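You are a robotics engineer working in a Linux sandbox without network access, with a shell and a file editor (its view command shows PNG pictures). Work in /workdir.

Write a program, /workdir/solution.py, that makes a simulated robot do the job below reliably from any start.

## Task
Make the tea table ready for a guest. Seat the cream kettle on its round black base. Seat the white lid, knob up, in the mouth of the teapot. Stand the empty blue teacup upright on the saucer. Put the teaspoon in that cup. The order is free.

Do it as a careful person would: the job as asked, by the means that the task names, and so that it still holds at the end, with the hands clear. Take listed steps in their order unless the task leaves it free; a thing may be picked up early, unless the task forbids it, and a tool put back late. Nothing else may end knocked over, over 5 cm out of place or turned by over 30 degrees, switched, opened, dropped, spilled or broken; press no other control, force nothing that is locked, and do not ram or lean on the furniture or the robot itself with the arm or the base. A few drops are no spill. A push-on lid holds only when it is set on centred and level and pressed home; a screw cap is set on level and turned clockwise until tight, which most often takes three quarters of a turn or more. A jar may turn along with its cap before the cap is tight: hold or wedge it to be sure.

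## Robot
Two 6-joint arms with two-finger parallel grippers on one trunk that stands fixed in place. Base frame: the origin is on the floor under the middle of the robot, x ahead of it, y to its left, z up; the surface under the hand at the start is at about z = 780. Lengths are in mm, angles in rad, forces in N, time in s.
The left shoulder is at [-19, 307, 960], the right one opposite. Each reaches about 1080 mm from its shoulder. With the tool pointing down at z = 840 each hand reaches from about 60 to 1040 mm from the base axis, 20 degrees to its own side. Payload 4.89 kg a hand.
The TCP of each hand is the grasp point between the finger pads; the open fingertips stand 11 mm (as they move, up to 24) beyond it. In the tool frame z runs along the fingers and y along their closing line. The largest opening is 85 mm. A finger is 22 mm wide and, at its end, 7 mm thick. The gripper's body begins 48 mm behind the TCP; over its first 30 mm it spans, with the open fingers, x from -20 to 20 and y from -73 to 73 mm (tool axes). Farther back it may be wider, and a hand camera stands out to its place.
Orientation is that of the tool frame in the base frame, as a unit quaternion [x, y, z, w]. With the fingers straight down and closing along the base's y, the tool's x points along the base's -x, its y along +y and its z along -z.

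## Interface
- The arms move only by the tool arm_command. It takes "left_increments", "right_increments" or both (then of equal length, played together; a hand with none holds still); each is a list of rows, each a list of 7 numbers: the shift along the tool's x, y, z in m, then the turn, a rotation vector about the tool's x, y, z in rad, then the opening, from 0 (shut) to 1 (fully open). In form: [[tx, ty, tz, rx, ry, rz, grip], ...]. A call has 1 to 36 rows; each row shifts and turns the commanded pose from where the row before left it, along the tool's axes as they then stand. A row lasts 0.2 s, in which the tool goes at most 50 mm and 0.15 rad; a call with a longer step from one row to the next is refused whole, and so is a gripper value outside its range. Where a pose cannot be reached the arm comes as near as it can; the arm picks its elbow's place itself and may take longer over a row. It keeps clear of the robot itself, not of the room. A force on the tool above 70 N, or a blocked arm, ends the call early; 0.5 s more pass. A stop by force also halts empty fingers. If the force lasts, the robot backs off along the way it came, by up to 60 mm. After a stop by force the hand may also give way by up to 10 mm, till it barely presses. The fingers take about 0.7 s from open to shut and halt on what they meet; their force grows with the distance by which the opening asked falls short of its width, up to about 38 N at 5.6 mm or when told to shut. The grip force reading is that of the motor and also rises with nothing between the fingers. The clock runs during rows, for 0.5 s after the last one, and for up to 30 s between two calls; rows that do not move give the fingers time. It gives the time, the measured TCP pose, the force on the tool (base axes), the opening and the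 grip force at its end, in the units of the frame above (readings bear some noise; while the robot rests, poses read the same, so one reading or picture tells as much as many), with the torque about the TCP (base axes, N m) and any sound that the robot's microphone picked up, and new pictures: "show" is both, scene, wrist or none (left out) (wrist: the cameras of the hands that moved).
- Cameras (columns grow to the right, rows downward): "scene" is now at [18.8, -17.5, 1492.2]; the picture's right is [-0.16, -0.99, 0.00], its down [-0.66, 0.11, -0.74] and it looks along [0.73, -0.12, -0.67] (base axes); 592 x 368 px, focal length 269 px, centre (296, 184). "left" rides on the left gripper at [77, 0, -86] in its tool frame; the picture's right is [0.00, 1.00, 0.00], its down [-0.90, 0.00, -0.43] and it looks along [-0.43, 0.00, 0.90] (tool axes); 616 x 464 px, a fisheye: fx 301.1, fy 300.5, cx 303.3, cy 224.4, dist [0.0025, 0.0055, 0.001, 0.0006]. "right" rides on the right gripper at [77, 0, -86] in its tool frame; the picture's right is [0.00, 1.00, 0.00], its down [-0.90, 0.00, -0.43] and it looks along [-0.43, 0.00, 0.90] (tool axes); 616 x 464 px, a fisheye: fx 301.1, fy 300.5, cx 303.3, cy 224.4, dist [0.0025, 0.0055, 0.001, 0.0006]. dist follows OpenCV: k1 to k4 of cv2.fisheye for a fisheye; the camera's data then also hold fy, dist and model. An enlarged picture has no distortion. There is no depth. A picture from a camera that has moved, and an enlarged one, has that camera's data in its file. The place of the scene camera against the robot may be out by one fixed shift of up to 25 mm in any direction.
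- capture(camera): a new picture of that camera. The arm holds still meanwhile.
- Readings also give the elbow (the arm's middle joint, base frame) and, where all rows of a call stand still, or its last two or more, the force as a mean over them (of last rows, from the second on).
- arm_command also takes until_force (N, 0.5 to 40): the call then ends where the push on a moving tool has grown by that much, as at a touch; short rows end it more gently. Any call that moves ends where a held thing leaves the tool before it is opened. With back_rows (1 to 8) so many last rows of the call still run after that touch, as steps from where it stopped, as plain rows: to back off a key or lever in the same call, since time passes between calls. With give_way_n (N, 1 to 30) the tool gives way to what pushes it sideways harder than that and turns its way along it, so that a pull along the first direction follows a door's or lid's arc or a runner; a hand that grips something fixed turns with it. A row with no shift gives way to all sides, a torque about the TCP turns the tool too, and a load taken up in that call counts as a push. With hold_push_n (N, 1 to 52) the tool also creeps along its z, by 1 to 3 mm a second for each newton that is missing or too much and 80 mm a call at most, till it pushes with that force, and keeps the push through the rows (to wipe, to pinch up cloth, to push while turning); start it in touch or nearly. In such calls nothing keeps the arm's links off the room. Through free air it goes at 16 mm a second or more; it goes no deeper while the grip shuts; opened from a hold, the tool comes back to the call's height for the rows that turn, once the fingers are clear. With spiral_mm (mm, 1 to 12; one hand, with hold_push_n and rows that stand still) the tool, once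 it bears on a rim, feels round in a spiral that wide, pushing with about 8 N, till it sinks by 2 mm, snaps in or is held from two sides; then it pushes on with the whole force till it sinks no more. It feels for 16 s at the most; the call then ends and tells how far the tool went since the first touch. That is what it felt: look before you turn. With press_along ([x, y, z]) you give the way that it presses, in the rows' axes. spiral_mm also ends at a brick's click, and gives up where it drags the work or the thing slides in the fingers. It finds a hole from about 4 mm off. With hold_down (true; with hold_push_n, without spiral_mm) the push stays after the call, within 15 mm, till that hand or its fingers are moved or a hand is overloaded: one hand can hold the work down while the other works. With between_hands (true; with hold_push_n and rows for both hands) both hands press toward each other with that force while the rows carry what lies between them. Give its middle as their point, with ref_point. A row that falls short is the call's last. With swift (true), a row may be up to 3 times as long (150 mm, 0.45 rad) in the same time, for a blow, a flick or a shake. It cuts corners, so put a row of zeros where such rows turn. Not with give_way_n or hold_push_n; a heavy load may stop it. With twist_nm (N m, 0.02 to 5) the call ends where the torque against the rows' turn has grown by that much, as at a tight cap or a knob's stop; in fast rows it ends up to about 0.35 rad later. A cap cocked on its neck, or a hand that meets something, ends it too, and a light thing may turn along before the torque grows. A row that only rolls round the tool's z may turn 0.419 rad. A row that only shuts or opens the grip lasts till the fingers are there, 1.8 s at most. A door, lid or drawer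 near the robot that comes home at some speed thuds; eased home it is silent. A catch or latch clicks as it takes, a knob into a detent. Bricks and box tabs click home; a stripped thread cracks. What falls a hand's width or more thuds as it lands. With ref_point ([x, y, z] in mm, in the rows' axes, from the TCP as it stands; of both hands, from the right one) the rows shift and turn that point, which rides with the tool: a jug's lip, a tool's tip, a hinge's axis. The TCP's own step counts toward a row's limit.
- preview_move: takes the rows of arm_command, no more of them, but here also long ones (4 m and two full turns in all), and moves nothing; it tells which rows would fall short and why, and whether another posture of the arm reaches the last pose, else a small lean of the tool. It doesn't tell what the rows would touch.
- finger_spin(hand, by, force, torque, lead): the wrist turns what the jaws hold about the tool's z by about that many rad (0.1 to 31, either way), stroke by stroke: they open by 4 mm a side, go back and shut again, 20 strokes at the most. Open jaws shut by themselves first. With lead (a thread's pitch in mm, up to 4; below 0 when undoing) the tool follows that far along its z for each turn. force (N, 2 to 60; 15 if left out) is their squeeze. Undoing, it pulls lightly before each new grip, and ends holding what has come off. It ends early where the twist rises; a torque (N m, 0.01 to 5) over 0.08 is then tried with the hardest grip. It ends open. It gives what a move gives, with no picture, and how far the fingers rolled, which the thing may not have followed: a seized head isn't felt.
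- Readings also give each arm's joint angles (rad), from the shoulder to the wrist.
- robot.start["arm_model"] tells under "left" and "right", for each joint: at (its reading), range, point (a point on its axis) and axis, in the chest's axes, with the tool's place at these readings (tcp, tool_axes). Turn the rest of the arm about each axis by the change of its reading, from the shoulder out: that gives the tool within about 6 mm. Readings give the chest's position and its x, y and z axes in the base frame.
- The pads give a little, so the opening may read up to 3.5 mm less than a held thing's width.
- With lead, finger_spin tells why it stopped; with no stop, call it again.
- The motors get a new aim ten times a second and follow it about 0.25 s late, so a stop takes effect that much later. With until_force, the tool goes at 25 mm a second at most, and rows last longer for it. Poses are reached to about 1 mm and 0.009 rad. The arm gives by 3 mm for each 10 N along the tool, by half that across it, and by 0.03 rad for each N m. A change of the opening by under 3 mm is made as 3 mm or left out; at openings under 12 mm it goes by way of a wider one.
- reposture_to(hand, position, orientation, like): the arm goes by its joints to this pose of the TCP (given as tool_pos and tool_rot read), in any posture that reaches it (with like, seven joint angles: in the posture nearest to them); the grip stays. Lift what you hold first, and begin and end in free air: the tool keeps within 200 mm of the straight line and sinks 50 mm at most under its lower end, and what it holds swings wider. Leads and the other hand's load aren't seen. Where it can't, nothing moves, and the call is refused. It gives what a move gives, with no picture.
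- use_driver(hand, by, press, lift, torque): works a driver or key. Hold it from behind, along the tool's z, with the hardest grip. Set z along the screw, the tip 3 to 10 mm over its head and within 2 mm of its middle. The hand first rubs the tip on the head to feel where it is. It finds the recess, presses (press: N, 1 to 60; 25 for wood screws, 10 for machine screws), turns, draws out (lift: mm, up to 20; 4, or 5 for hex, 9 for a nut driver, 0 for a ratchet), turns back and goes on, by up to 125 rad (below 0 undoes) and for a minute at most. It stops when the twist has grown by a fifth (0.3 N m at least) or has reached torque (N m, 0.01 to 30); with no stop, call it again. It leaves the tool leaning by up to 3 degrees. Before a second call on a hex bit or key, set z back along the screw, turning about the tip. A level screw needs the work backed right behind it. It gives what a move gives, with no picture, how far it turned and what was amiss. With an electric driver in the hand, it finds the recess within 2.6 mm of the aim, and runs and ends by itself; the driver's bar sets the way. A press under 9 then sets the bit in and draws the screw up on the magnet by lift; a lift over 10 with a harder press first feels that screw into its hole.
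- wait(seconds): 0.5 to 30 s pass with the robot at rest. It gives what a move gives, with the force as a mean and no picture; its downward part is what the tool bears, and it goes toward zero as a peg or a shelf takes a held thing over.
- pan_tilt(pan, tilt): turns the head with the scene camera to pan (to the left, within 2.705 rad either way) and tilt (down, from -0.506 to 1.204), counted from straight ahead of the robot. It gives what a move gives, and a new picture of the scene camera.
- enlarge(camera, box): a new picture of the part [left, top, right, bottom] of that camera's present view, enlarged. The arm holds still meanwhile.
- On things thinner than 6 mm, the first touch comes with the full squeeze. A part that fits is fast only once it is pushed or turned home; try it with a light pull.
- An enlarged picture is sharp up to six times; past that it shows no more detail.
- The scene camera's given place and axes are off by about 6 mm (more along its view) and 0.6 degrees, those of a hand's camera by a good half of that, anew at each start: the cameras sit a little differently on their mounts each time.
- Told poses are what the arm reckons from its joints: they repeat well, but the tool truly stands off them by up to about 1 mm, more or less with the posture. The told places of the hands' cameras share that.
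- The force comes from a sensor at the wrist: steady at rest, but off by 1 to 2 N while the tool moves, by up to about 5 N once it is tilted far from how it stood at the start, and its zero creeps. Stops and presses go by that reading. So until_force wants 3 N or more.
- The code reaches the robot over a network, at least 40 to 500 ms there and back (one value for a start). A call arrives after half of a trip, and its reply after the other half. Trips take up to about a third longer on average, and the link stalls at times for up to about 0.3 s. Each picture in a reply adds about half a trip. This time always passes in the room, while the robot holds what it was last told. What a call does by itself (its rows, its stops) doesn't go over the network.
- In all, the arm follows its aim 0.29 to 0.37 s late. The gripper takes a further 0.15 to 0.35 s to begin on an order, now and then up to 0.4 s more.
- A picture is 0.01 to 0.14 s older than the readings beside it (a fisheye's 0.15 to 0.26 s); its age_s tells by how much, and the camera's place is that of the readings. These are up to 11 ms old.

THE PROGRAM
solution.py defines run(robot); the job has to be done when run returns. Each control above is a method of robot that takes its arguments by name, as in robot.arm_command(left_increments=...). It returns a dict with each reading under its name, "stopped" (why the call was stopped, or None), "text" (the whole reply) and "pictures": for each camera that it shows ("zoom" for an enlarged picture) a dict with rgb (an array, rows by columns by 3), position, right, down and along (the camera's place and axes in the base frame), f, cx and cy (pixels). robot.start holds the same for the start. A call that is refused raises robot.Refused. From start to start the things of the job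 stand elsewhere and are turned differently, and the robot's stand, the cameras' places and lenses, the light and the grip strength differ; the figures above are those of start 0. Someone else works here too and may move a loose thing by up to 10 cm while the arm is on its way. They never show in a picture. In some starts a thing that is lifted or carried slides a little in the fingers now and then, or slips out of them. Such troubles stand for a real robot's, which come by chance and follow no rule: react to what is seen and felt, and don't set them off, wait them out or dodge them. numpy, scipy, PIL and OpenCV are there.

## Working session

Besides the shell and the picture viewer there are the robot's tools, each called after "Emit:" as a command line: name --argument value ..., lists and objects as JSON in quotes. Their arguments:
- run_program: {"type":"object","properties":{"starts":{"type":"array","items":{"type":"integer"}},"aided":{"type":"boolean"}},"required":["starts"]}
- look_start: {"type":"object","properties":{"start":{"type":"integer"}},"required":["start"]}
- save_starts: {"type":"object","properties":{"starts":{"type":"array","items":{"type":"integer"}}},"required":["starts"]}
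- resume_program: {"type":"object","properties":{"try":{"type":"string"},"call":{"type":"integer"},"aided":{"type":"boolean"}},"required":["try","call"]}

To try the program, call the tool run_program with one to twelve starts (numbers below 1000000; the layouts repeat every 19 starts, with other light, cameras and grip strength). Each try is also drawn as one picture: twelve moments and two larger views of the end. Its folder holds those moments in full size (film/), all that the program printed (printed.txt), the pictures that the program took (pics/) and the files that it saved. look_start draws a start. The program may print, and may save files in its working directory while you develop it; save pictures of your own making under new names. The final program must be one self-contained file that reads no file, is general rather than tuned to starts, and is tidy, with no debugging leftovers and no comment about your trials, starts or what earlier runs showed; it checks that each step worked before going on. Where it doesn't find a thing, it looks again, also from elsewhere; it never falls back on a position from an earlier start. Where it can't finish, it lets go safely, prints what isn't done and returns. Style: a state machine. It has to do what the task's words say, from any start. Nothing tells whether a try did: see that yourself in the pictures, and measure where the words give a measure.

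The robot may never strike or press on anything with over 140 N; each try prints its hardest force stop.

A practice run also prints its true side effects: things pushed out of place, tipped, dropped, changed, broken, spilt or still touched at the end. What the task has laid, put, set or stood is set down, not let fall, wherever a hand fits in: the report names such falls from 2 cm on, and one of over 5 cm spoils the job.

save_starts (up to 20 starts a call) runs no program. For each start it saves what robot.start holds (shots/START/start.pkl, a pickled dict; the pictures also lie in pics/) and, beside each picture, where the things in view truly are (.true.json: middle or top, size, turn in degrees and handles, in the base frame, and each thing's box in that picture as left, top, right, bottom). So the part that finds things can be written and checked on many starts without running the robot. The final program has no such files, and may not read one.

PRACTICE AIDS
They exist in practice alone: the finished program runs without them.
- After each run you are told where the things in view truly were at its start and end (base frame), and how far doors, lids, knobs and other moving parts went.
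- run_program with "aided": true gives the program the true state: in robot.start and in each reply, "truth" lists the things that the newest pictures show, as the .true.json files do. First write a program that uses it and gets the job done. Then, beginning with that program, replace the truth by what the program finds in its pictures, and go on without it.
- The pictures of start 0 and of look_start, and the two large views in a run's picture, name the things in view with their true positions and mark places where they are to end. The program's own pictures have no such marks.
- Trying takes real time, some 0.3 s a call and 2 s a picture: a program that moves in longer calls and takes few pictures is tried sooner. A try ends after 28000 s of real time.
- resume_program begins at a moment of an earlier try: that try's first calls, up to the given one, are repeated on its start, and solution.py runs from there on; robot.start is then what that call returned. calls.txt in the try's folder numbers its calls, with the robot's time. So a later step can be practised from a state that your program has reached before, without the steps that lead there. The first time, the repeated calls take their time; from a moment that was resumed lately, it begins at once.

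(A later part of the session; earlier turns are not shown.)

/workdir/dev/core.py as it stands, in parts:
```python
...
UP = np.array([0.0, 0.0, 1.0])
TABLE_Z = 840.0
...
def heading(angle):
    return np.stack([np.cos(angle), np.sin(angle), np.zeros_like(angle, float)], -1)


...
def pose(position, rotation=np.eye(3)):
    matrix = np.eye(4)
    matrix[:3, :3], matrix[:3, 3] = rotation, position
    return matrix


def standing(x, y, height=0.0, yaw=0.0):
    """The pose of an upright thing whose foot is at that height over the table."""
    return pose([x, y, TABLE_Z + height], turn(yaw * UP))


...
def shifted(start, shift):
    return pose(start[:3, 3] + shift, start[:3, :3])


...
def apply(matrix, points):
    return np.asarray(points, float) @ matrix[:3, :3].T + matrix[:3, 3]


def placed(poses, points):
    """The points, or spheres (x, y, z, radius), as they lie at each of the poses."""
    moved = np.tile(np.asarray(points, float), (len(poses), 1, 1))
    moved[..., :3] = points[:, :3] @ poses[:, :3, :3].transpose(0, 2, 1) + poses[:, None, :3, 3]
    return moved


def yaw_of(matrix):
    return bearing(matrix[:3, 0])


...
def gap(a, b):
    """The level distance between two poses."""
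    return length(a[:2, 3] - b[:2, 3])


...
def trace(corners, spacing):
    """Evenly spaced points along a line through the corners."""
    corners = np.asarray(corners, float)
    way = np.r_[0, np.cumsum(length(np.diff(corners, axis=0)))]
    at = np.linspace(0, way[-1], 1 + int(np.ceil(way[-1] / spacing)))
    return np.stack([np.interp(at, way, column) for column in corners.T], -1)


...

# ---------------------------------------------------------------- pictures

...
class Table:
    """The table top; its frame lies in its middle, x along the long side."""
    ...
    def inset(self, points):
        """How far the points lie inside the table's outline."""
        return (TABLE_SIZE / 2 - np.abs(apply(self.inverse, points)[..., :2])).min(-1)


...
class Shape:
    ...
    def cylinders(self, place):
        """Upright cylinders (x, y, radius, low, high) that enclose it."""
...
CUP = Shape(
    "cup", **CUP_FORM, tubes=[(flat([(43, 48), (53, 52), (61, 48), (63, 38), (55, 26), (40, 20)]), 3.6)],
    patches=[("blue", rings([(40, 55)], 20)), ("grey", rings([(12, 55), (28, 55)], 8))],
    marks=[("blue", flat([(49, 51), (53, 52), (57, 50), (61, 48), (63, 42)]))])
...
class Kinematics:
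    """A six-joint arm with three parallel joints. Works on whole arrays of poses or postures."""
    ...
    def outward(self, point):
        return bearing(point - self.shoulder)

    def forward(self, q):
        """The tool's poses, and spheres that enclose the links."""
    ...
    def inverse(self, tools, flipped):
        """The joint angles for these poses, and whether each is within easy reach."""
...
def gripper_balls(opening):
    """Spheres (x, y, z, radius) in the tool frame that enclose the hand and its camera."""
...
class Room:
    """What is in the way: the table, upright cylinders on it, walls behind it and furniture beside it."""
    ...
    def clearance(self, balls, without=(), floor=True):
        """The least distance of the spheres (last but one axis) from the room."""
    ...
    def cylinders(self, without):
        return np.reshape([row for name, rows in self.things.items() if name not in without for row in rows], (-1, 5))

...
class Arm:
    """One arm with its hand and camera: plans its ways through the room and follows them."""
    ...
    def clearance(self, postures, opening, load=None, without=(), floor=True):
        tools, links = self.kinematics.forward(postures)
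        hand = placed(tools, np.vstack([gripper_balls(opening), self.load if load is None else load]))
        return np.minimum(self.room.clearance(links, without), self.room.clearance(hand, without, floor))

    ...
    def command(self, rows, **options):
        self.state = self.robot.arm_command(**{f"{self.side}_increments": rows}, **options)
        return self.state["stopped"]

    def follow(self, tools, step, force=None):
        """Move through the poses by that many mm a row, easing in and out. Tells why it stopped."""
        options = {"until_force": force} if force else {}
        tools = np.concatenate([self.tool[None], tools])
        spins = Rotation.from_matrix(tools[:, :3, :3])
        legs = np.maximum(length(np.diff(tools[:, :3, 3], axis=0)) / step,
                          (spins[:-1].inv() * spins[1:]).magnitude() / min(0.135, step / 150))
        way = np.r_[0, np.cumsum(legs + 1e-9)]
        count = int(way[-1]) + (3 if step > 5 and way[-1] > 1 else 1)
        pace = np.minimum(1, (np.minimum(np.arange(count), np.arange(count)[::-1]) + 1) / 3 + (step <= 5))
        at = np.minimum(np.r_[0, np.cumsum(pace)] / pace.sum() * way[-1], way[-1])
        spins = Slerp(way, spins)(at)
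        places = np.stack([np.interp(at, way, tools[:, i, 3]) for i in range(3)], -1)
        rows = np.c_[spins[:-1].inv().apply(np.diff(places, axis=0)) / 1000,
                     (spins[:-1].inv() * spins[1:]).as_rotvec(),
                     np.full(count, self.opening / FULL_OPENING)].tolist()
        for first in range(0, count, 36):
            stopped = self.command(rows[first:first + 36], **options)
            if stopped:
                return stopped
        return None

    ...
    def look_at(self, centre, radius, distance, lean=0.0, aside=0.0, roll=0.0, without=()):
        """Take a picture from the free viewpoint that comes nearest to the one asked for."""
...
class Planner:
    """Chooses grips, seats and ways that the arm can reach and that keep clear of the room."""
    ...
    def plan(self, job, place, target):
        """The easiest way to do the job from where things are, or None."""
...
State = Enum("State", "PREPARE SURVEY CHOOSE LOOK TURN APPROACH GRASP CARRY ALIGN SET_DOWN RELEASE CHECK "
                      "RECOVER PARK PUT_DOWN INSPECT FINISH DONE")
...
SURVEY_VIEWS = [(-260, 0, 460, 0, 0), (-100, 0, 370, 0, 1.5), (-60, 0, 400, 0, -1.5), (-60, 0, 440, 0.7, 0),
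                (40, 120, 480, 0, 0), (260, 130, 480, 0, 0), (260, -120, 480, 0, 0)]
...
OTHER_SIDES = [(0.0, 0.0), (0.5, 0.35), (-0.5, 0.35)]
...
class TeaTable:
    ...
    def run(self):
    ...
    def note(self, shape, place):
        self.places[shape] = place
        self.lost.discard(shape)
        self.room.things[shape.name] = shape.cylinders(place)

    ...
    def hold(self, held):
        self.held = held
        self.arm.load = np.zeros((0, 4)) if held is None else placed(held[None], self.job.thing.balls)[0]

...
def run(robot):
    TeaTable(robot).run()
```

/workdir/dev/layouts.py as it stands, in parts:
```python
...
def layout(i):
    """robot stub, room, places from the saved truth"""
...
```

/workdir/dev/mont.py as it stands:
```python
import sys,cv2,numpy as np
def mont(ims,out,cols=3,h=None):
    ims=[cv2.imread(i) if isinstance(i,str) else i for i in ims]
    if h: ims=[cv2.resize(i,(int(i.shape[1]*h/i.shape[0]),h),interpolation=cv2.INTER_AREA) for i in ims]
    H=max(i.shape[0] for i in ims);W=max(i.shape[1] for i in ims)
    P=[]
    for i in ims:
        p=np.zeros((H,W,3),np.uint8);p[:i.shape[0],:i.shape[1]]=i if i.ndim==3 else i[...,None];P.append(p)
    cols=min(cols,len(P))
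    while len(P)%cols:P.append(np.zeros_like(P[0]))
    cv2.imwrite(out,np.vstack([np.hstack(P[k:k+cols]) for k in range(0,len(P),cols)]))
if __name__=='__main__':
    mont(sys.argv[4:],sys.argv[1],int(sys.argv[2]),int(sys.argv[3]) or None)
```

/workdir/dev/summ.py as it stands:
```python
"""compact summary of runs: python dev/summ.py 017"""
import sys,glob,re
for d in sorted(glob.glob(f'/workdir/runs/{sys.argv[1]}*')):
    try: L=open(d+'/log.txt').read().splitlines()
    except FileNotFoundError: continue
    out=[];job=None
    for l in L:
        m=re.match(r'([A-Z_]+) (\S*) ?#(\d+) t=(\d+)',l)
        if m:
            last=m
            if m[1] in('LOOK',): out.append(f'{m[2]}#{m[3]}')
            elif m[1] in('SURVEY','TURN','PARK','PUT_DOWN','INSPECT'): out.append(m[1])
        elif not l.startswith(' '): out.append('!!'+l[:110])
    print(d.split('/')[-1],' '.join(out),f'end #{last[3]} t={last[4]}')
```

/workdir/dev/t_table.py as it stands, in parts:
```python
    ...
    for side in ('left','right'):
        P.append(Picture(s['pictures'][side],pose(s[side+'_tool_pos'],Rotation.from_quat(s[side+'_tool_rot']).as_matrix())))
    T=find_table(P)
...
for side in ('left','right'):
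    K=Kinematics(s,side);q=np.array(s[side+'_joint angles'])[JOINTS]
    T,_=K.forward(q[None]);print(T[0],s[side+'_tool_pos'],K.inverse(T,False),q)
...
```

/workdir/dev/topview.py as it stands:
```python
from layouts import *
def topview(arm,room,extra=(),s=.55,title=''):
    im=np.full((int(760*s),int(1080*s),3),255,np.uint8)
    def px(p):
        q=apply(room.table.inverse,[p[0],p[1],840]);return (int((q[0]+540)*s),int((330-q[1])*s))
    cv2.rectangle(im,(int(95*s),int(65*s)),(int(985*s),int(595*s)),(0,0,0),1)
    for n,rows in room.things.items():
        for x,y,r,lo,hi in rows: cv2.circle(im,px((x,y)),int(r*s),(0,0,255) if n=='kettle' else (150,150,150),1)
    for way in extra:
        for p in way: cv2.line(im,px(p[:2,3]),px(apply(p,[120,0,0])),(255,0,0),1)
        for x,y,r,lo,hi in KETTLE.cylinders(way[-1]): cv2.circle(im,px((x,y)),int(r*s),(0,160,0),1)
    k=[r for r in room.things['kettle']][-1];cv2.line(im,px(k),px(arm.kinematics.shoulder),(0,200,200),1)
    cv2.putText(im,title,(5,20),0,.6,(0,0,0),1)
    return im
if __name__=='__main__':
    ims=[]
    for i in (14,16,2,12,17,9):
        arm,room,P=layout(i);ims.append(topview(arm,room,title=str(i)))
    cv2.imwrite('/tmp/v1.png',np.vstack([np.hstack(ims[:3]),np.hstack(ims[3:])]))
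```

Emit:
run_program --starts '[14,7,2,13,8]' --aided true

```text
start 14: the program ran to its end; ended at 208 s after 101 calls; force stops 0; side effects: none; picture: runs/021_start14/film.png
truly, at the start (base frame, mm): kettle middle [908.0, -547.0, 938.0], turned -37.0 degrees; kettle base middle [1123.0, -328.0, 851.0], turned -27.0 degrees; teapot lid middle [846.0, -312.0, 860.0], turned 99.0 degrees; teapot middle [907.0, -84.0, 899.0], turned -45.0 degrees; floral teacup middle [652.0, -262.0, 868.0], turned -46.0 degrees; floral saucer middle [513.0, -66.0, 849.0], turned -110.0 degrees; teaspoon middle [722.0, 20.0, 847.0], turned 21.0 degrees; floral teacup middle [604.0, 80.0, 868.0], turned 45.0 degrees; milk jug middle [710.0, 158.0, 890.0], turned 45.0 degrees; Q key middle [419.0, -654.0, 841.0], slid to -0.0 (shut 0.0, open 6.0); A key middle [397.0, -644.0, 833.0], slid to -0.0 (shut 0.0, open 6.0); Z key middle [375.0, -633.0, 825.0], slid to -0.0 (shut 0.0, open 6.0); W key middle [404.0, -669.0, 841.0], slid to -0.0 (shut 0.0, open 6.0); S key middle [382.0, -658.0, 833.0], slid to -0.0 (shut 0.0, open 6.0); X key middle [360.0, -648.0, 825.0], slid to -0.0 (shut 0.0, open 6.0); E key middle [389.0, -684.0, 841.0], slid to -0.0 (shut 0.0, open 6.0)
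truly, at the end (base frame, mm): kettle middle [923.0, -508.0, 938.0], turned 1.0 degrees; kettle base middle [1123.0, -328.0, 851.0], turned -27.0 degrees; teapot lid middle [911.0, -86.0, 969.0], turned 114.0 degrees; teapot middle [907.0, -84.0, 899.0], turned -45.0 degrees; floral teacup middle [520.0, -75.0, 873.0], turned -48.0 degrees; floral saucer middle [513.0, -66.0, 849.0], turned -110.0 degrees; teaspoon middle [722.0, 20.0, 847.0], turned 21.0 degrees; kettle lid middle [895.0, -509.0, 1039.0], turned to -0.0 degrees (shut 0.0, open 82.0); kettle switch middle [950.0, -604.0, 862.0], turned to 0.0 degrees (shut 0.0, open 14.0); floral teacup middle [604.0, 80.0, 868.0], turned 45.0 degrees
truly, parts that move: Q key slides from 0 (shut) to 6 (open) mm: -0 at the start, -0 to -0 on the way, -0 at the end; A key slides from 0 (shut) to 6 (open) mm: -0 at the start, -0 to -0 on the way, -0 at the end; Z key slides from 0 (shut) to 6 (open) mm: -0 at the start, -0 to -0 on the way, -0 at the end; W key slides from 0 (shut) to 6 (open) mm: -0 at the start, -0 to -0 on the way, -0 at the end; S key slides from 0 (shut) to 6 (open) mm: -0 at the start, -0 to -0 on the way, -0 at the end; X key slides from 0 (shut) to 6 (open) mm: -0 at the start, -0 to -0 on the way, -0 at the end; E key slides from 0 (shut) to 6 (open) mm: -0 at the start, -0 to -0 on the way, -0 at the end; D key slides from 0 (shut) to 6 (open) mm: -0 at the start, -0 to -0 on the way, -0 at the end

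start 7: the program ran to its end; ended at 344 s after 159 calls; force stops 0; side effects: none; picture: runs/021_start7/film.png
truly, at the start (base frame, mm): kettle middle [1046.0, 268.0, 938.0], turned -167.0 degrees; kettle base middle [1062.0, 598.0, 851.0], turned -105.0 degrees; teapot lid middle [832.0, 318.0, 860.0], turned -104.0 degrees; teapot middle [854.0, 601.0, 899.0], turned -95.0 degrees; floral teacup middle [691.0, 237.0, 868.0], turned 115.0 degrees; floral saucer middle [447.0, 269.0, 849.0], turned 63.0 degrees; teaspoon middle [618.0, 443.0, 847.0], turned -180.0 degrees; milk jug middle [328.0, 591.0, 890.0], turned 90.0 degrees; floral teacup middle [308.0, 462.0, 868.0], turned 90.0 degrees; Z key middle [713.0, -132.0, 825.0], slid to -0.0 (shut 0.0, open 6.0); A key middle [736.0, -124.0, 833.0], slid to -0.0 (shut 0.0, open 6.0); X key middle [713.0, -153.0, 825.0], slid to -0.0 (shut 0.0, open 6.0)
truly, at the end (base frame, mm): kettle middle [1038.0, 576.0, 954.0], turned -136.0 degrees; kettle base middle [1062.0, 598.0, 851.0], turned -105.0 degrees; teapot lid middle [856.0, 599.0, 969.0], turned -63.0 degrees; teapot middle [854.0, 601.0, 899.0], turned -95.0 degrees; floral teacup middle [441.0, 279.0, 873.0], turned 122.0 degrees; floral saucer middle [447.0, 269.0, 849.0], turned 63.0 degrees; teaspoon middle [481.0, 270.0, 896.0], turned -179.0 degrees
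truly, parts that move: Z key slides from 0 (shut) to 6 (open) mm: -0 at the start, -0 to -0 on the way, -0 at the end; A key slides from 0 (shut) to 6 (open) mm: -0 at the start, -0 to -0 on the way, -0 at the end; X key slides from 0 (shut) to 6 (open) mm: -0 at the start, -0 to -0 on the way, -0 at the end; kettle lid turns from 0 (shut) to 82 (open) degrees: -0 at the start, -0 to -0 on the way, -0 at the end; kettle switch turns from 0 (shut) to 14 (open) degrees: -0 at the start, -0 to -0 on the way, 0 at the end; Q key slides from 0 (shut) to 6 (open) mm: -0 at the start, -0 to -0 on the way, -0 at the end; W key slides from 0 (shut) to 6 (open) mm: -0 at the start, -0 to -0 on the way, -0 at the end; S key slides from 0 (shut) to 6 (open) mm: -0 at the start, -0 to -0 on the way, -0 at the end

start 2: the program ran to its end; ended at 327 s after 182 calls; force stops 0; side effects: none; picture: runs/021_start2/film.png
truly, at the start (base frame, mm): kettle middle [913.0, -587.0, 938.0], turned 45.0 degrees; kettle base middle [1085.0, -294.0, 851.0], turned 27.0 degrees; teapot lid middle [853.0, -427.0, 860.0], turned -159.0 degrees; teapot middle [927.0, -116.0, 899.0], turned -144.0 degrees; floral teacup middle [667.0, -358.0, 868.0], turned -136.0 degrees; floral saucer middle [547.0, -185.0, 849.0], turned 49.0 degrees; teaspoon middle [735.0, -284.0, 847.0], turned 146.0 degrees; floral teacup middle [520.0, -3.0, 868.0], turned 45.0 degrees; Q key middle [419.0, -654.0, 841.0], slid to -0.0 (shut 0.0, open 6.0); A key middle [397.0, -644.0, 833.0], slid to -0.0 (shut 0.0, open 6.0); W key middle [404.0, -669.0, 841.0], slid to -0.0 (shut 0.0, open 6.0); S key middle [382.0, -658.0, 833.0], slid to -0.0 (shut 0.0, open 6.0); Z key middle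 [375.0, -633.0, 825.0], slid to -0.0 (shut 0.0, open 6.0); E key middle [389.0, -684.0, 841.0], slid to -0.0 (shut 0.0, open 6.0); kettle lid middle [893.0, -607.0, 1039.0], turned to -0.0 degrees (shut 0.0, open 82.0); milk jug middle [626.0, 74.0, 890.0], turned 45.0 degrees
truly, at the end (base frame, mm): kettle middle [1053.0, -294.0, 954.0], turned 180.0 degrees; kettle base middle [1085.0, -294.0, 851.0], turned 27.0 degrees; teapot lid middle [924.0, -118.0, 969.0], turned -154.0 degrees; teapot middle [927.0, -116.0, 899.0], turned -144.0 degrees; floral teacup middle [537.0, -194.0, 873.0], turned -139.0 degrees; floral saucer middle [547.0, -185.0, 849.0], turned 49.0 degrees; teaspoon middle [576.0, -203.0, 896.0], turned 148.0 degrees; yellow floral tea towel middle [383.0, 495.0, 1441.0], its own corners [[303.0, 527.0, 1331.0], [426.0, 439.0, 1323.0], [442.0, 448.0, 1336.0], [343.0, 542.0, 1327.0]], 18% lying open; floral teacup middle [916.0, -637.0, 1448.0], turned -136.0 degrees; milk jug middle [626.0, 74.0, 890.0], turned 45.0 degrees; tea tin middle [805.0, -745.0, 1471.0], turned -134.0 degrees; floral teacup middle [520.0, -3.0, 868.0], turned 45.0 degrees
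truly, parts that move: Q key slides from 0 (shut) to 6 (open) mm: -0 at the start, -0 to -0 on the way, -0 at the end; A key slides from 0 (shut) to 6 (open) mm: -0 at the start, -0 to -0 on the way, -0 at the end; W key slides from 0 (shut) to 6 (open) mm: -0 at the start, -0 to -0 on the way, -0 at the end; S key slides from 0 (shut) to 6 (open) mm: -0 at the start, -0 to -0 on the way, -0 at the end; Z key slides from 0 (shut) to 6 (open) mm: -0 at the start, -0 to -0 on the way, -0 at the end; E key slides from 0 (shut) to 6 (open) mm: -0 at the start, -0 to -0 on the way, -0 at the end; kettle lid turns from 0 (shut) to 82 (open) degrees: -0 at the start, -0 to -0 on the way, -0 at the end; X key slides from 0 (shut) to 6 (open) mm: -0 at the start, -0 to -0 on the way, -0 at the end

start 13: the program ran to its end; ended at 358 s after 163 calls; force stops 0; side effects: none; picture: runs/021_start13/film.png
truly, at the start (base frame, mm): kettle middle [937.0, -563.0, 938.0], turned -178.0 degrees; kettle base middle [1101.0, -316.0, 851.0], turned 111.0 degrees; teapot lid middle [789.0, -417.0, 860.0], turned 119.0 degrees; teapot middle [900.0, -52.0, 899.0], turned 130.0 degrees; floral teacup middle [629.0, -351.0, 868.0], turned -63.0 degrees; floral saucer middle [519.0, -154.0, 849.0], turned -12.0 degrees; teaspoon middle [862.0, -222.0, 847.0], turned -12.0 degrees; floral teacup middle [568.0, 45.0, 868.0], turned 45.0 degrees; milk jug middle [674.0, 122.0, 890.0], turned 45.0 degrees; Q key middle [419.0, -654.0, 841.0], slid to -0.0 (shut 0.0, open 6.0); W key middle [404.0, -669.0, 841.0], slid to -0.0 (shut 0.0, open 6.0); A key middle [397.0, -644.0, 833.0], slid to -0.0 (shut 0.0, open 6.0); E key middle [389.0, -684.0, 841.0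], slid to -0.0 (shut 0.0, open 6.0); typing card middle [420.0, -816.0, 902.0], its own corners [[457.0, -782.0, 864.0], [386.0, -853.0, 864.0], [383.0, -850.0, 939.0], [454.0, -779.0, 939.0]], 18% lying open; S key middle [382.0, -658.0, 833.0], slid to -0.0 (shut 0.0, open 6.0); Z key middle [375.0, -633.0, 825.0], slid to -0.0 (shut 0.0, open 6.0)
truly, at the end (base frame, mm): kettle middle [1069.0, -316.0, 954.0], turned -180.0 degrees; kettle base middle [1101.0, -316.0, 851.0], turned 111.0 degrees; teapot lid middle [899.0, -49.0, 969.0], turned 128.0 degrees; teapot middle [900.0, -52.0, 899.0], turned 130.0 degrees; floral teacup middle [525.0, -164.0, 873.0], turned -60.0 degrees; floral saucer middle [519.0, -154.0, 849.0], turned -12.0 degrees; teaspoon middle [487.0, -142.0, 896.0], turned -19.0 degrees; floral teacup middle [916.0, -637.0, 1448.0], turned -136.0 degrees; floral teacup middle [568.0, 45.0, 868.0], turned 45.0 degrees; tea tin middle [805.0, -745.0, 1471.0], turned -134.0 degrees; milk jug middle [674.0, 122.0, 890.0], turned 45.0 degrees
truly, parts that move: Q key slides from 0 (shut) to 6 (open) mm: -0 at the start, -0 to -0 on the way, -0 at the end; W key slides from 0 (shut) to 6 (open) mm: -0 at the start, -0 to -0 on the way, -0 at the end; A key slides from 0 (shut) to 6 (open) mm: -0 at the start, -0 to -0 on the way, -0 at the end; E key slides from 0 (shut) to 6 (open) mm: -0 at the start, -0 to -0 on the way, -0 at the end; S key slides from 0 (shut) to 6 (open) mm: -0 at the start, -0 to -0 on the way, -0 at the end; Z key slides from 0 (shut) to 6 (open) mm: -0 at the start, -0 to -0 on the way, -0 at the end; R key slides from 0 (shut) to 6 (open) mm: -0 at the start, -0 to -0 on the way, -0 at the end; D key slides from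 0 (shut) to 6 (open) mm: -0 at the start, -0 to -0 on the way, -0 at the end

start 8: the program ran to its end; ended at 329 s after 191 calls; force stops 0; side effects: none; picture: runs/021_start8/film.png
truly, at the start (base frame, mm): kettle middle [876.0, -549.0, 938.0], turned 59.0 degrees; kettle base middle [1090.0, -304.0, 851.0], turned -177.0 degrees; teapot lid middle [830.0, -233.0, 860.0], turned 164.0 degrees; teapot middle [923.0, -67.0, 899.0], turned -45.0 degrees; floral teacup middle [621.0, -338.0, 868.0], turned -77.0 degrees; floral saucer middle [653.0, -65.0, 849.0], turned -124.0 degrees; teaspoon middle [795.0, -138.0, 847.0], turned 45.0 degrees; Q key middle [419.0, -654.0, 841.0], slid to -0.0 (shut 0.0, open 6.0); A key middle [397.0, -643.0, 833.0], slid to -0.0 (shut 0.0, open 6.0); W key middle [404.0, -669.0, 841.0], slid to -0.0 (shut 0.0, open 6.0); Z key middle [375.0, -633.0, 825.0], slid to -0.0 (shut 0.0, open 6.0); S key middle [383.0, -658.0, 833.0], slid to -0.0 (shut 0.0, open 6.0); E key middle [390.0, -684.0, 841.0], slid to -0.0 (shut 0.0, open 6.0); X key middle [361.0, -648.0, 825.0], slid to -0.0 (shut 0.0, open 6.0); kettle lid middle [861.0, -572.0, 1039.0], turned to -0.0 degrees (shut 0.0, open 82.0); D key middle [368.0, -673.0, 833.0], slid to -0.0 (shut 0.0, open 6.0)
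truly, at the end (base frame, mm): kettle middle [1059.0, -297.0, 954.0], turned 165.0 degrees; kettle base middle [1090.0, -304.0, 851.0], turned -177.0 degrees; teapot lid middle [927.0, -70.0, 969.0], turned 150.0 degrees; teapot middle [923.0, -67.0, 899.0], turned -45.0 degrees; floral teacup middle [656.0, -77.0, 873.0], turned -77.0 degrees; floral saucer middle [653.0, -65.0, 849.0], turned -124.0 degrees; teaspoon middle [635.0, -94.0, 896.0], turned 58.0 degrees; floral teacup middle [916.0, -637.0, 1448.0], turned -136.0 degrees; floral teacup middle [620.0, 97.0, 868.0], turned 45.0 degrees; tea tin middle [805.0, -745.0, 1471.0], turned -134.0 degrees
truly, parts that move: Q key slides from 0 (shut) to 6 (open) mm: -0 at the start, -0 to -0 on the way, -0 at the end; A key slides from 0 (shut) to 6 (open) mm: -0 at the start, -0 to -0 on the way, -0 at the end; W key slides from 0 (shut) to 6 (open) mm: -0 at the start, -0 to -0 on the way, -0 at the end; Z key slides from 0 (shut) to 6 (open) mm: -0 at the start, -0 to -0 on the way, -0 at the end; S key slides from 0 (shut) to 6 (open) mm: -0 at the start, -0 to -0 on the way, -0 at the end; E key slides from 0 (shut) to 6 (open) mm: -0 at the start, -0 to -0 on the way, -0 at the end; X key slides from 0 (shut) to 6 (open) mm: -0 at the start, -0 to -0 on the way, -0 at the end; kettle lid turns from 0 (shut) to 82 (open) degrees: -0 at the start, -0 to -0 on the way, -0 at the end
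```

```bash
cd /workdir && python dev/summ.py 021
```

```text
021_start13 SURVEY cup#22 lid#54 kettle#86 spoon#119 INSPECT end #162 t=353
021_start14 SURVEY cup#22 lid#52 kettle#84 TURN kettle#101 !!look: no clear way for the arm kettle#101 !!look: no clear way for the arm spoon#101 !!look: no clear way for the arm spoon#101 !!look: no clear way for the arm spoon#101 !!look: no clear way for the arm kettle#101 !!look: no clear way for the arm kettle#101 !!look: no clear way for the arm kettle#101 !!look: no clear way for the arm spoon#101 !!look: no clear way for the arm spoon#101 !!look: no clear way for the arm spoon#101 !!look: no clear way for the arm kettle#101 !!look: no clear way for the arm kettle#101 !!look: no clear way for the arm kettle#101 !!look: no clear way for the arm spoon#101 !!look: no clear way for the arm spoon#101 !!look: no clear way for the arm spoon#101 !!look: no clear way for the arm kettle#101 !!look: no clear way for the arm spoon#101 !!look: no clear way for the arm INSPECT !!inspect: no clear way for the arm cup#101 !!look: no clear way for the arm cup#101 !!look: no clear way for the arm cup#101 !!look: no clear way for the arm cup#101 !!look: no clear way for the arm cup#101 !!look: no clear way for the arm cup#101 !!look: no clear way for the arm cup#101 !!look: no clear way for the arm cup#101 !!look: no clear way for the arm INSPECT !!inspect: no clear way for the arm lid#101 !!look: no clear way for the arm lid#101 !!look: no clear way for the arm lid#101 !!look: no clear way for the arm lid#101 !!look: no clear way for the arm lid#101 !!look: no clear way for the arm lid#101 !!look: no clear way for the arm lid#101 !!look: no clear way for the arm lid#101 !!look: no clear way for the arm INSPECT !!finish: no clear way for the arm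 !!Not done: the blue cup on the saucer. !!Not done: the lid in the teapot. !!Not done: the kettle on its base. !!Not done: the spoon in the cup. end #101 t=208
021_start2 SURVEY cup#22 lid#54 kettle#84 TURN kettle#103 spoon#137 INSPECT end #181 t=324
021_start7 SURVEY cup#22 lid#50 kettle#78 spoon#114 INSPECT end #158 t=339
021_start8 SURVEY cup#22 lid#51 lid#61 kettle#93 TURN kettle#111 spoon#147 INSPECT end #190 t=325
```

```bash
cd /workdir && grep -n -A12 "^TURN" runs/021_start14/log.txt | cut -c1-200; tail -8 runs/021_start14/calls.txt; grep -n -A12 "lid #51" runs/021_start8/log.txt | cut -c1-200; cat /tmp/k3.py; cat dev/layouts.py
```

```text
86:TURN kettle #90 t=176
87-     #91 opening 51: w 51.2 ff 0 F [ 0.8  0.3 -1.3]->[ 0.9  0.4 -1. ] tool [1007.7 -339.6 1089.5]
88-     find kettle 0.56 [ 882.3 -528.8] z0.0 yaw-37 tilt0.0  TRUE [ 882.8 -528. ] z0 yaw-37 tilt0
89-     fit kettle 0.83 [ 882.3 -528.8] z0.0 yaw-37 tilt0.0 d[-0.5  0.6  0. ]  TRUE [ 882.8 -528. ] z0 yaw-37 tilt0
90-     fit kettle 0.83 [ 882.3 -528.8] z0.0 yaw-37 tilt0.0 d[ 0. -0.  0.]  TRUE [ 882.8 -528. ] z0 yaw-37 tilt0
91-     #98 opening 0: w 26.0 ff 30 F [ 1.7  0.5 -0.6]->[ 1.8 -0.1 -1. ] tool [ 951.7 -587.9 1029.5]
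92-     #100 opening 51: w 51.2 ff 0 F [ 2.1  0.3 -0.2]->[ 1.5  0.2 -0.3] tool [ 979.7 -514.8 1029.6]
93-CHOOSE kettle #101 t=208
94-LOOK kettle #101 t=208
95-look: no clear way for the arm
96-RECOVER kettle #101 t=208
97-CHOOSE kettle #101 t=208
98-LOOK kettle #101 t=208
94 187.6 s enlarge
95 192.3 s arm_command
96 193.7 s arm_command
97 195.0 s arm_command
98 197.2 s arm_command
99 202.0 s arm_command
100 204.1 s arm_command
101 207.8 s arm_command
50:LOOK lid #51 t=82
51-     find lid 0.95 [ 829.5 -233.5] z0.0 yaw0 tilt0.0  TRUE [ 830. -233.] z0 yaw164 tilt0
52-     fit lid 0.95 [ 829.5 -233.5] z0.0 yaw0 tilt0.0 d[ 0.3 -0.2  0. ]  TRUE [ 830. -233.] z0 yaw164 tilt0
53-     fit lid 0.95 [ 829.5 -233.5] z0.0 yaw0 tilt0.0 d[ 0. -0.  0.]  TRUE [ 830. -233.] z0 yaw164 tilt0
54-     fit spoon 0.99 [ 829.  -104.1] z0.0 yaw-135 tilt0.0 d[-0.4  0.2  0. ]  TRUE [ 828.9 -104.1] z0 yaw-135 tilt0
55-     find teapot 0.69 [925.2 -69.9] z0.0 yaw-45 tilt0.0  TRUE [925.1 -69.1] z0 yaw-45 tilt0
56-     fit teapot 0.81 [925.2 -69.9] z0.0 yaw-45 tilt0.0 d[0.2 0.  0. ]  TRUE [925.1 -69.1] z0 yaw-45 tilt0
57-     fit teapot 0.80 [925.2 -69.9] z0.0 yaw-45 tilt0.0 d[-0. -0.  0.]  TRUE [925.1 -69.1] z0 yaw-45 tilt0
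58-     fit base 0.93 [1089.9 -303.5] z0.0 yaw0 tilt0.0 d[0.4 0.2 0. ]  TRUE [1090. -304.] z0 yaw-177 tilt0
59-     fit spoon 0.96 [ 829.5 -104.7] z0.0 yaw-135 tilt0.0 d[ 0.5 -0.6  0. ]  TRUE [ 828.9 -104.1] z0 yaw-135 tilt0
60-APPROACH lid #57 t=89
61-     #58 opening 44: w 44.0 ff 0 F [0.  0.1 0. ]->[-0.1  0.3  0.2] tool [ 831.2 -106.7 1220.5]
62-     find lid 0.87 [ 862.7 -193.1] z0.0 yaw0 tilt0.0  TRUE [ 864. -193.] z0 yaw164 tilt0
import sys; sys.path.insert(0,'/workdir/dev')
from topview import *
import time
ims=[]
for i in range(19):
    arm,room,P=layout(i);pl=Planner(arm);o=f'{i:2d}'
    for job in (CupJob(),LidJob(),KettleJob(),SpoonJob()):
        ways=[];k0=room.things['kettle']
        for k in range(4):
            plan=pl.plan(job,P[job.thing],P[job.target])
            if plan or job.thing is not KETTLE: break
            t0=time.time();tools=pl.plan_turn(job,P[KETTLE])
            if tools is None: o+=' NOTURN';break
            w=tools@np.linalg.inv(tools[0])@P[KETTLE];new=w[-1];ways.append(w)
            o+=f' [n {len(tools)} turn {np.degrees(np.unwrap(bearing(w[:,:3,0]))[-1]-yaw_of(P[KETTLE])):.0f} d {gap(new,w[0]):.0f} lean {np.arccos(-tools[0,2,2]):.2f} {time.time()-t0:.1f}s]'
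            P[KETTLE]=new;room.things['kettle']=KETTLE.cylinders(new)
        if ways: room.things['kettle']=k0;ims.append(topview(arm,room,ways,s=.36,title=str(i)))
        o+=f' {job.thing.name} '+('NONE' if plan is None else f'{plan.grip.cost:.2f}')+' |'
        end=P[job.target]@(plan.seat if plan else job.seats()[12]);P[job.thing]=end;room.things[job.thing.name]=job.thing.cylinders(end)
    print(o)
from mont import mont
mont(ims,'/tmp/v1.png',4)
from ds import *
import json,glob,types
def layout(i):
    """robot stub, room, places from the saved truth"""
    start=pickle.load(open(f'/workdir/shots/{i}/start.pkl','rb'))
    T=[]
    for k in (i,i+19):
        for f in glob.glob(f'/workdir/shots/{k}/pics/*.true.json'):
            j=json.load(open(f)); T+= j if isinstance(j,list) else j.get('things',j.get('truth',[]))
    D={};other=[]
    for t in T:
        if 'size' not in t or t['centre'][2]>1000: continue
        if t['name']=='milk jug' or t['name']=='floral teacup' and (abs(t['yaw']-45)<.5 and t['centre'][1]>-100 or t['centre'][0]<350): other.append((*t['centre'][:2],55,840,965 if t['name']=='milk jug' else 897))
        else: D[t['name']]=t
    table=Table(718,457,0) if i==7 else Table(798,-220,-np.pi/4)
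    room=Room(table);P={SH[n]:true_pose(t) for n,t in D.items() if n in SH}
    room.things={sh.name:sh.cylinders(p) for sh,p in P.items()};room.things['clutter']=list(set(other))
    arm=Arm(types.SimpleNamespace(start=start),'left' if i==7 else 'right',room)
    return arm,room,P
if __name__=='__main__':
    import time
    for i in range(19):
        arm,room,P=layout(i);pl=Planner(arm);o=f'{i:2d}'
        for job in (CupJob(),LidJob(),KettleJob(),SpoonJob()):
            if job.thing not in P or job.target not in P: o+=f' | {job.thing.name} n/a';continue
            t0=time.time();plan=pl.plan(job,P[job.thing],P[job.target])
            o+=f' | {job.thing.name} '+('NONE' if plan is None else f'{plan.grip.cost:.2f}')+f' {time.time()-t0:.1f}s'
            if job.thing is KETTLE: o+=f' rel {np.degrees(wrap(yaw_of(P[KETTLE])-arm.kinematics.outward(P[KETTLE][:3,3])+np.pi)):.0f}'
            end=P[job.target]@(plan.seat if plan else job.seats()[12]);P[job.thing]=end;room.things[job.thing.name]=job.thing.cylinders(end)
        print(o)
```

View /workdir/runs/021_start14/film.png

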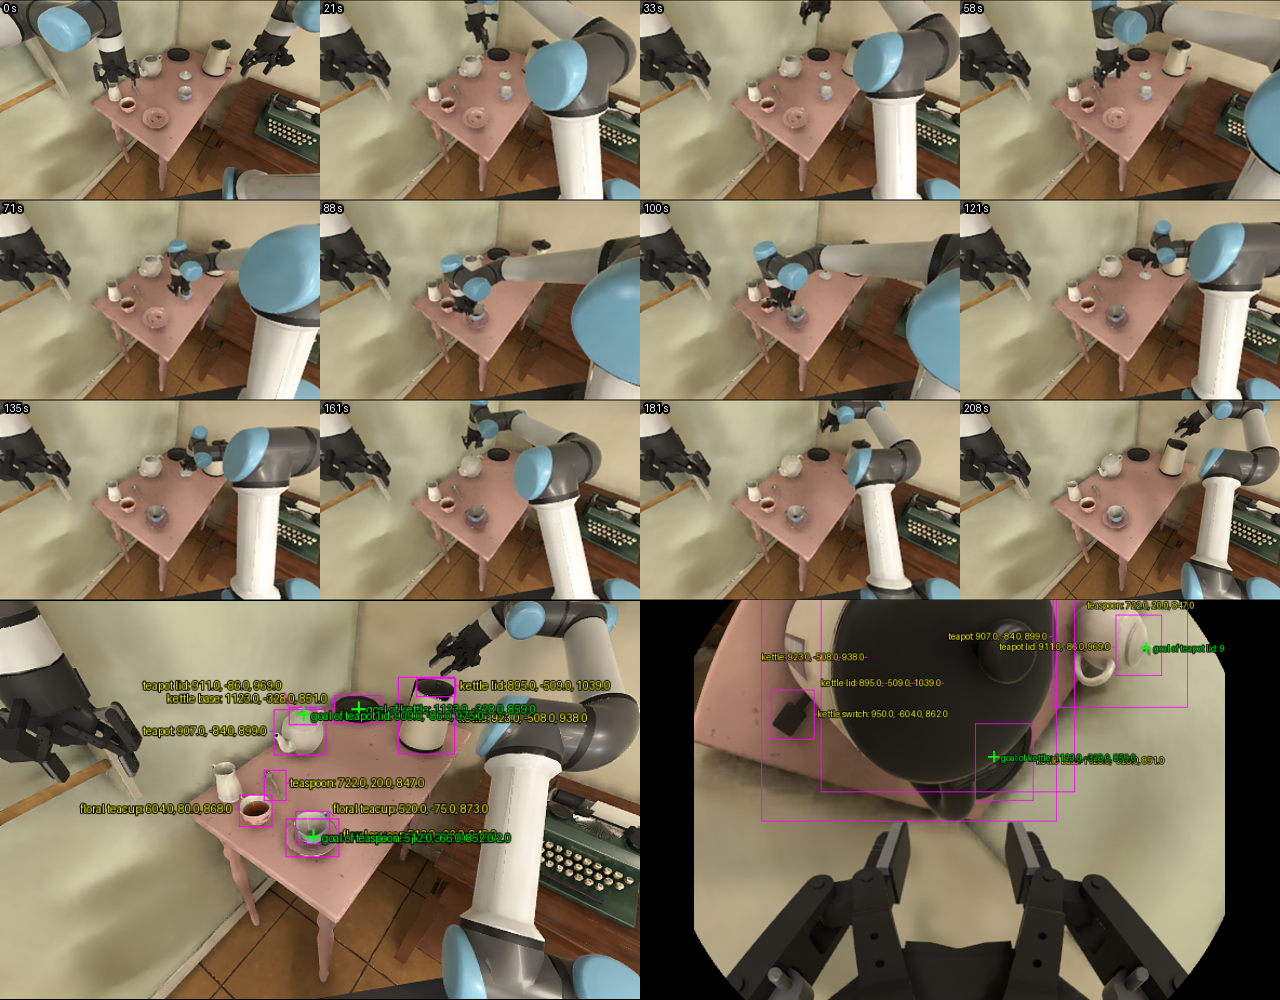

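```bash
cd /workdir && cat > dev/sim.py <<'EOF'
"""offline kinematic stand-in: tests the planning of the whole machine with truth-based perception.
python dev/sim.py first last [disturb]"""
import sys; sys.path.insert(0,'/workdir/dev')
from layouts import *
import core,time,copy,io,contextlib
class Refused(Exception): pass
class Fake:
    Refused=Refused
    def __init__(s,start,side): s.start=start;s.side=side;s.state={k:v for k,v in start.items() if k!='pictures'};s.k=Kinematics(start,side);s.n=0;s.m=None;s.rows=0;s.minfree=99
    def tool(s): return pose(s.state[s.side+'_tool_pos'],Rotation.from_quat(s.state[s.side+'_tool_rot']).as_matrix())
    def put(s,t,fl):
        q,e=s.k.inverse(t[None],fl)
        s.state=dict(s.state);s.state[s.side+'_tool_pos']=t[:3,3].copy();s.state[s.side+'_tool_rot']=Rotation.from_matrix(t[:3,:3]).as_quat()
        s.state[s.side+'_joint angles']=np.insert(q[0],2,0);s.state['stopped']=None;s.n+=1
    def arm_command(s,**k):
        rows=k[s.side+'_increments'];t=s.tool();fl=s.state[s.side+'_joint angles'][5]<0;s.rows+=len(rows)
        for r in rows: t=t@pose(np.array(r[:3])*1000,turn(r[3:6]))
        s.put(t,fl);m=s.m;w=rows[-1][6]*85
        if w==0 and m.grabbed is None: m.grabbed=np.linalg.inv(t)@m.true[m.job.thing];m.what=m.job.thing
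        if w>0 and m.grabbed is not None:
            m.true[m.what]=t@m.grabbed;m.grabbed=None
            p=m.true[m.what]
            if gap(p,m.true[m.job.target])>30: m.true[m.what]=standing(*p[:2,3],0,yaw_of(p))
        s.state[s.side+'_width']=w or np.mean(m.job.widths)
        if m.grabbed is not None and 'until_force' in k and t[2,3]<s.z-5:   # lowering: stop at the seat
            p=t@m.grabbed;tg=m.true[m.job.target]
            low=(tg@m.plan.seat)[2,3] if gap(p,tg)<30 and m.plan else 840
            if p[2,3]<low: s.put(shifted(t,(low-p[2,3])*UP),fl);s.state['stopped']='touch'
        s.z=s.tool()[2,3]
        return s.state
    def wait(s,seconds): s.n+=1;return s.state
    def reposture_to(s,hand,position,orientation,like): s.put(pose(position,Rotation.from_quat(orientation).as_matrix()),like[5]<0);return s.state
class Pic:
    def __init__(s,tool): s.tool=tool
Arm.snap=lambda self,*a,**k:Pic(self.tool)
core.visible_contour=lambda *a,**k:(None,None,1.0)
class Sim(TeaTable):
    def __init__(s,i,seed,disturb):
        arm,room,P=layout(i);s.rng=np.random.default_rng(seed);s.fake=Fake(arm.robot.start,arm.side);super().__init__(s.fake);s.fake.m=s;s.fake.z=0
        s.true=P;s.room0=room;s.grabbed=None;s.disturb=disturb;s.trace=[];s.moved=[]
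    def prepare(s):
        t=s.room0.table;s.room=Room(Table(*(t.pose[:2,3]+s.rng.normal(0,2,2)),yaw_of(t.pose)+s.rng.normal(0,.005)));s.arm=Arm(s.fake,s.fake.side,s.room);s.planner=Planner(s.arm)
        s.room.things["unseen"] = [(*t.pose[:2, 3], 540, TABLE_Z, TABLE_Z + 235)]
        return State.SURVEY
    def survey(s):
        aside, more = OTHER_SIDES[s.surveys % 3];s.surveys+=1
        for x, y, distance, lean, roll in SURVEY_VIEWS: s.arm.look_at(apply(s.room.table.pose, [x, y, 0]), 300, distance, max(lean, more), aside, roll, ["unseen"])
        s.room.things.pop('unseen',0);s.room.things['clutter']=s.room0.things['clutter']
        for sh in s.true: s.spot(sh,None)
        return State.CHOOSE
    def spot(s,shape,pictures,near=None): s.note(shape,shifted(s.true[shape],np.r_[s.rng.normal(0,.5,2),0]));return True
    def confirm(s,shape,pictures): return gap(s.true[shape],s.places[shape])<8 and s.spot(shape,None)
    def see_held(s): s.hold(s.grabbed);return Pic(s.arm.tool)
    def shove(s,sh):
        R=Room(s.room0.table);R.things={x.name:x.cylinders(p) for x,p in s.true.items() if x is not sh};R.things['clutter']=s.room0.things['clutter']
        for _ in range(100):
            p=shifted(s.true[sh],s.rng.uniform(40,100)*heading(s.rng.uniform(0,7)));b=placed(p[None],sh.balls)
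            if R.clearance(b,floor=False)[0]>3 and R.table.inset(b[0,b[0,:,2]<865,:3]).min()>10: s.true[sh]=p;s.moved.append(sh.name);return
    def hover(s,*a,**k):
        if s.job.thing.name==s.disturb and not s.moved: s.shove(s.job.thing)
        return super().hover(*a,**k)
    def carry(s):
        if s.job.target.name==s.disturb and not s.moved and s.job.target is not CUP: s.shove(s.job.target)
        return super().carry()
    def turn(s): s.trace.append('turn');return super().turn()
    def park(s): s.trace.append('park');return super().park()
def one(i,seed,disturb):
    m=Sim(i,seed,disturb);t0=time.process_time();out=io.StringIO()
    with contextlib.redirect_stdout(out): m.run()
    lines=out.getvalue().splitlines();cnt={}
    for l in lines: cnt[l[:50]]=cnt.get(l[:50],0)+1
    return m,f"L{i} seed {seed} {disturb} {'OK' if len(m.done)==4 else 'FAIL'} calls {m.fake.n} rows {m.fake.rows} cpu {time.process_time()-t0:.0f} {' '.join(m.trace)} {cnt or ''}"
if __name__=='__main__':
    kinds=sys.argv[3].split(',') if len(sys.argv)>3 else ['none']
    for seed in range(int(sys.argv[1]),int(sys.argv[2])):
        for d in kinds: print(one(seed%19,seed,d)[1],flush=True)
EOF
export OMP_NUM_THREADS=1; (timeout 500 python dev/sim.py 0 10 > /tmp/a.txt 2>&1 & timeout 500 python dev/sim.py 10 19 > /tmp/b.txt 2>&1; wait); cat /tmp/a.txt /tmp/b.txt | cut -c1-250
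```

```text
L0 seed 0 none OK calls 116 rows 819 cpu 2 turn 
L1 seed 1 none OK calls 116 rows 775 cpu 2 turn 
L2 seed 2 none OK calls 117 rows 793 cpu 3 turn 
L3 seed 3 none OK calls 115 rows 727 cpu 2 turn 
L4 seed 4 none OK calls 117 rows 790 cpu 2 turn 
L5 seed 5 none OK calls 116 rows 793 cpu 2 turn 
L6 seed 6 none OK calls 115 rows 767 cpu 2 turn 
L7 seed 7 none OK calls 103 rows 699 cpu 2  
L8 seed 8 none OK calls 116 rows 793 cpu 2 turn 
L9 seed 9 none OK calls 116 rows 783 cpu 3 turn 
L10 seed 10 none OK calls 103 rows 661 cpu 2  
L11 seed 11 none OK calls 103 rows 665 cpu 1  
L12 seed 12 none OK calls 118 rows 842 cpu 3 turn 
L13 seed 13 none OK calls 103 rows 680 cpu 1  
L14 seed 14 none FAIL calls 64 rows 403 cpu 11 turn {'look: no clear way for the arm': 35, 'inspect: no clear way for the arm': 2, 'finish: no clear way for the arm': 1, 'Not done: the blue cup on the saucer.': 1, 'Not done: the lid in the teapot.': 
L15 seed 15 none OK calls 116 rows 817 cpu 3 turn 
L16 seed 16 none OK calls 117 rows 854 cpu 4 turn 
L17 seed 17 none OK calls 116 rows 783 cpu 3 turn 
L18 seed 18 none OK calls 103 rows 690 cpu 2  
```

```bash
cd /workdir && export OMP_NUM_THREADS=1; cat > /tmp/r1.py <<'EOF'
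import sys; sys.path.insert(0,'/workdir/dev')
from sim import *
np.set_printoptions(precision=2,suppress=True,linewidth=170)
m,_=one(14,14,'none');a=m.arm;q=a.posture;print(q,a.tool[:3,3],a.clearance(q[None],51))
tools,links=a.kinematics.forward(q[None]);hand=placed(tools,gripper_balls(51))
print([round(a.room.clearance(b[None,None])[0]) for b in links[0]],[round(a.room.clearance(b[None,None])[0]) for b in hand[0]])
home=-heading(a.kinematics.outward(a.tool[:3,3]))
for up, back in ((70, 0), (0, 90), (60, 80), (20, 200), (150, 60), (150, 200), (260, 150), (260, 300)):
    t=shifted(a.tool,up*UP+back*home);p,e=a.kinematics.inverse(t[None],False);print(up,back,e,p[0],a.clearance(trace([q,p[0]],.04),51).min())
EOF
python /tmp/r1.py; (timeout 560 python dev/sim.py 19 38 cup,lid,kettle,spoon > /tmp/a.txt 2>&1 & timeout 560 python dev/sim.py 38 57 saucer,teapot,base,kettle > /tmp/b.txt 2>&1; wait); cat /tmp/a.txt /tmp/b.txt | wc -l; cat /tmp/a.txt /tmp/b.txt | grep "{" | cut -c1-200
```

```text
[-0.45  1.04  0.31  1.44  0.93 -0.28] [ 961.43 -545.93 1077.08] [17.72]
[165, 172, 44, 49, 45, 45, 23, 197, 133, 79, 61] [31, 39, 39, 45, 53, 72, 82, 18, 28, 24, 32, 34, 52, 67, 67, 70, 62, 51, 58, 83, 65]
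70 0 [False] [-0.45  1.11  0.    1.2   0.93 -0.28] -38.32831401322278
0 90 [ True] [-0.49  0.68  0.96  1.7   0.92 -0.33] -5.768655743902627
60 80 [ True] [-0.48  0.72  0.74  1.53  0.92 -0.32] -36.761143984635055
20 200 [ True] [-0.54  0.39  1.35  1.76  0.92 -0.4 ] -5.5193195069552985
150 60 [False] [-0.47  0.99  0.    1.06  0.92 -0.31] -91.77737311345209
150 200 [ True] [-0.54  0.39  1.01  1.42  0.92 -0.4 ] -67.77278809962013
260 150 [False] [-0.52  0.81  0.    0.85  0.92 -0.36] -93.91938669811839
260 300 [ True] [-0.62  0.21  0.94  1.12  0.92 -0.49] -81.8244388776368
152
L11 seed 30 spoon FAIL calls 125 rows 731 cpu 2  {'look: no grip on the spoon is within reach': 9, 'Not done: the spoon in the cup.': 1}
L12 seed 31 kettle FAIL calls 121 rows 724 cpu 4 turn turn turn turn turn turn turn turn turn turn {"turn: the kettle can't be turned": 9, 'Not done: the kettle on its base.': 1}
L14 seed 33 cup FAIL calls 71 rows 426 cpu 10 turn {'look: no clear way for the arm': 34, 'inspect: no clear way for the arm': 2, 'finish: no clear way for the arm': 1, 'Not done: the blue cup on the 
L14 seed 33 lid FAIL calls 71 rows 432 cpu 11 turn {'look: no clear way for the arm': 34, 'inspect: no clear way for the arm': 2, 'finish: no clear way for the arm': 1, 'Not done: the blue cup on the 
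L14 seed 33 spoon FAIL calls 64 rows 400 cpu 10 turn {'look: no clear way for the arm': 35, 'inspect: no clear way for the arm': 2, 'finish: no clear way for the arm': 1, 'Not done: the blue cup on th
L16 seed 35 cup FAIL calls 71 rows 433 cpu 11 turn {'look: no clear way for the arm': 34, 'inspect: no clear way for the arm': 2, 'finish: no clear way for the arm': 1, 'Not done: the blue cup on the 
L16 seed 35 lid FAIL calls 71 rows 433 cpu 11 turn {'look: no clear way for the arm': 34, 'inspect: no clear way for the arm': 2, 'finish: no clear way for the arm': 1, 'Not done: the blue cup on the 
L16 seed 35 kettle FAIL calls 71 rows 433 cpu 13 turn turn {'look: no clear way for the arm': 34, 'inspect: no clear way for the arm': 2, 'finish: no clear way for the arm': 1, 'Not done: the blue cup
L17 seed 36 kettle FAIL calls 72 rows 477 cpu 13 turn turn {'look: no clear way for the arm': 34, 'inspect: no clear way for the arm': 2, 'finish: no clear way for the arm': 1, 'Not done: the blue cup
L3 seed 41 teapot OK calls 136 rows 861 cpu 3 park turn {'carry: no clear way to the teapot': 1, 'look: no grip on the lid is within reach': 1}
L7 seed 45 base FAIL calls 135 rows 939 cpu 5 park turn turn turn turn turn turn turn {'carry: no clear way to the base': 1, "turn: the kettle can't be turned": 6, 'Not done: the kettle on its base.':
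L8 seed 46 teapot FAIL calls 164 rows 1124 cpu 12 turn park park park park {'carry: no clear way to the cup': 4, 'look: no grip on the spoon is within reach': 2, 'Not done: the spoon in the cup.': 1}
L11 seed 49 teapot OK calls 120 rows 797 cpu 2 park {'carry: no clear way to the teapot': 1}
L12 seed 50 kettle FAIL calls 121 rows 727 cpu 4 turn turn turn turn turn turn turn turn turn turn {"turn: the kettle can't be turned": 9, 'Not done: the kettle on its base.': 1}
L14 seed 52 saucer FAIL calls 65 rows 413 cpu 10 turn {'look: no clear way for the arm': 34, 'inspect: no clear way for the arm': 2, 'finish: no clear way for the arm': 1, 'Not done: the blue cup on t
L14 seed 52 teapot FAIL calls 65 rows 414 cpu 10 turn {'look: no clear way for the arm': 34, 'inspect: no clear way for the arm': 2, 'finish: no clear way for the arm': 1, 'Not done: the blue cup on t
L14 seed 52 base FAIL calls 64 rows 407 cpu 10 turn {'look: no clear way for the arm': 35, 'inspect: no clear way for the arm': 2, 'finish: no clear way for the arm': 1, 'Not done: the blue cup on the
L14 seed 52 kettle OK calls 159 rows 1089 cpu 13 turn turn turn turn turn turn turn turn turn {"turn: the kettle can't be turned": 6}
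L16 seed 54 saucer FAIL calls 65 rows 413 cpu 11 turn {'look: no clear way for the arm': 34, 'inspect: no clear way for the arm': 2, 'finish: no clear way for the arm': 1, 'Not done: the blue cup on t
L16 seed 54 teapot FAIL calls 65 rows 415 cpu 11 turn {'look: no clear way for the arm': 34, 'inspect: no clear way for the arm': 2, 'finish: no clear way for the arm': 1, 'Not done: the blue cup on t
L16 seed 54 base FAIL calls 64 rows 409 cpu 11 turn {'look: no clear way for the arm': 35, 'inspect: no clear way for the arm': 2, 'finish: no clear way for the arm': 1, 'Not done: the blue cup on the
L17 seed 55 teapot FAIL calls 128 rows 849 cpu 5 turn turn turn turn turn turn turn turn turn turn {"turn: the kettle can't be turned": 9, 'Not done: the kettle on its base.': 1}
L18 seed 56 teapot FAIL calls 130 rows 784 cpu 15 park {'look: no grip on the spoon is within reach': 8, 'carry: no clear way to the cup': 1, 'Not done: the spoon in the cup.': 1}
```

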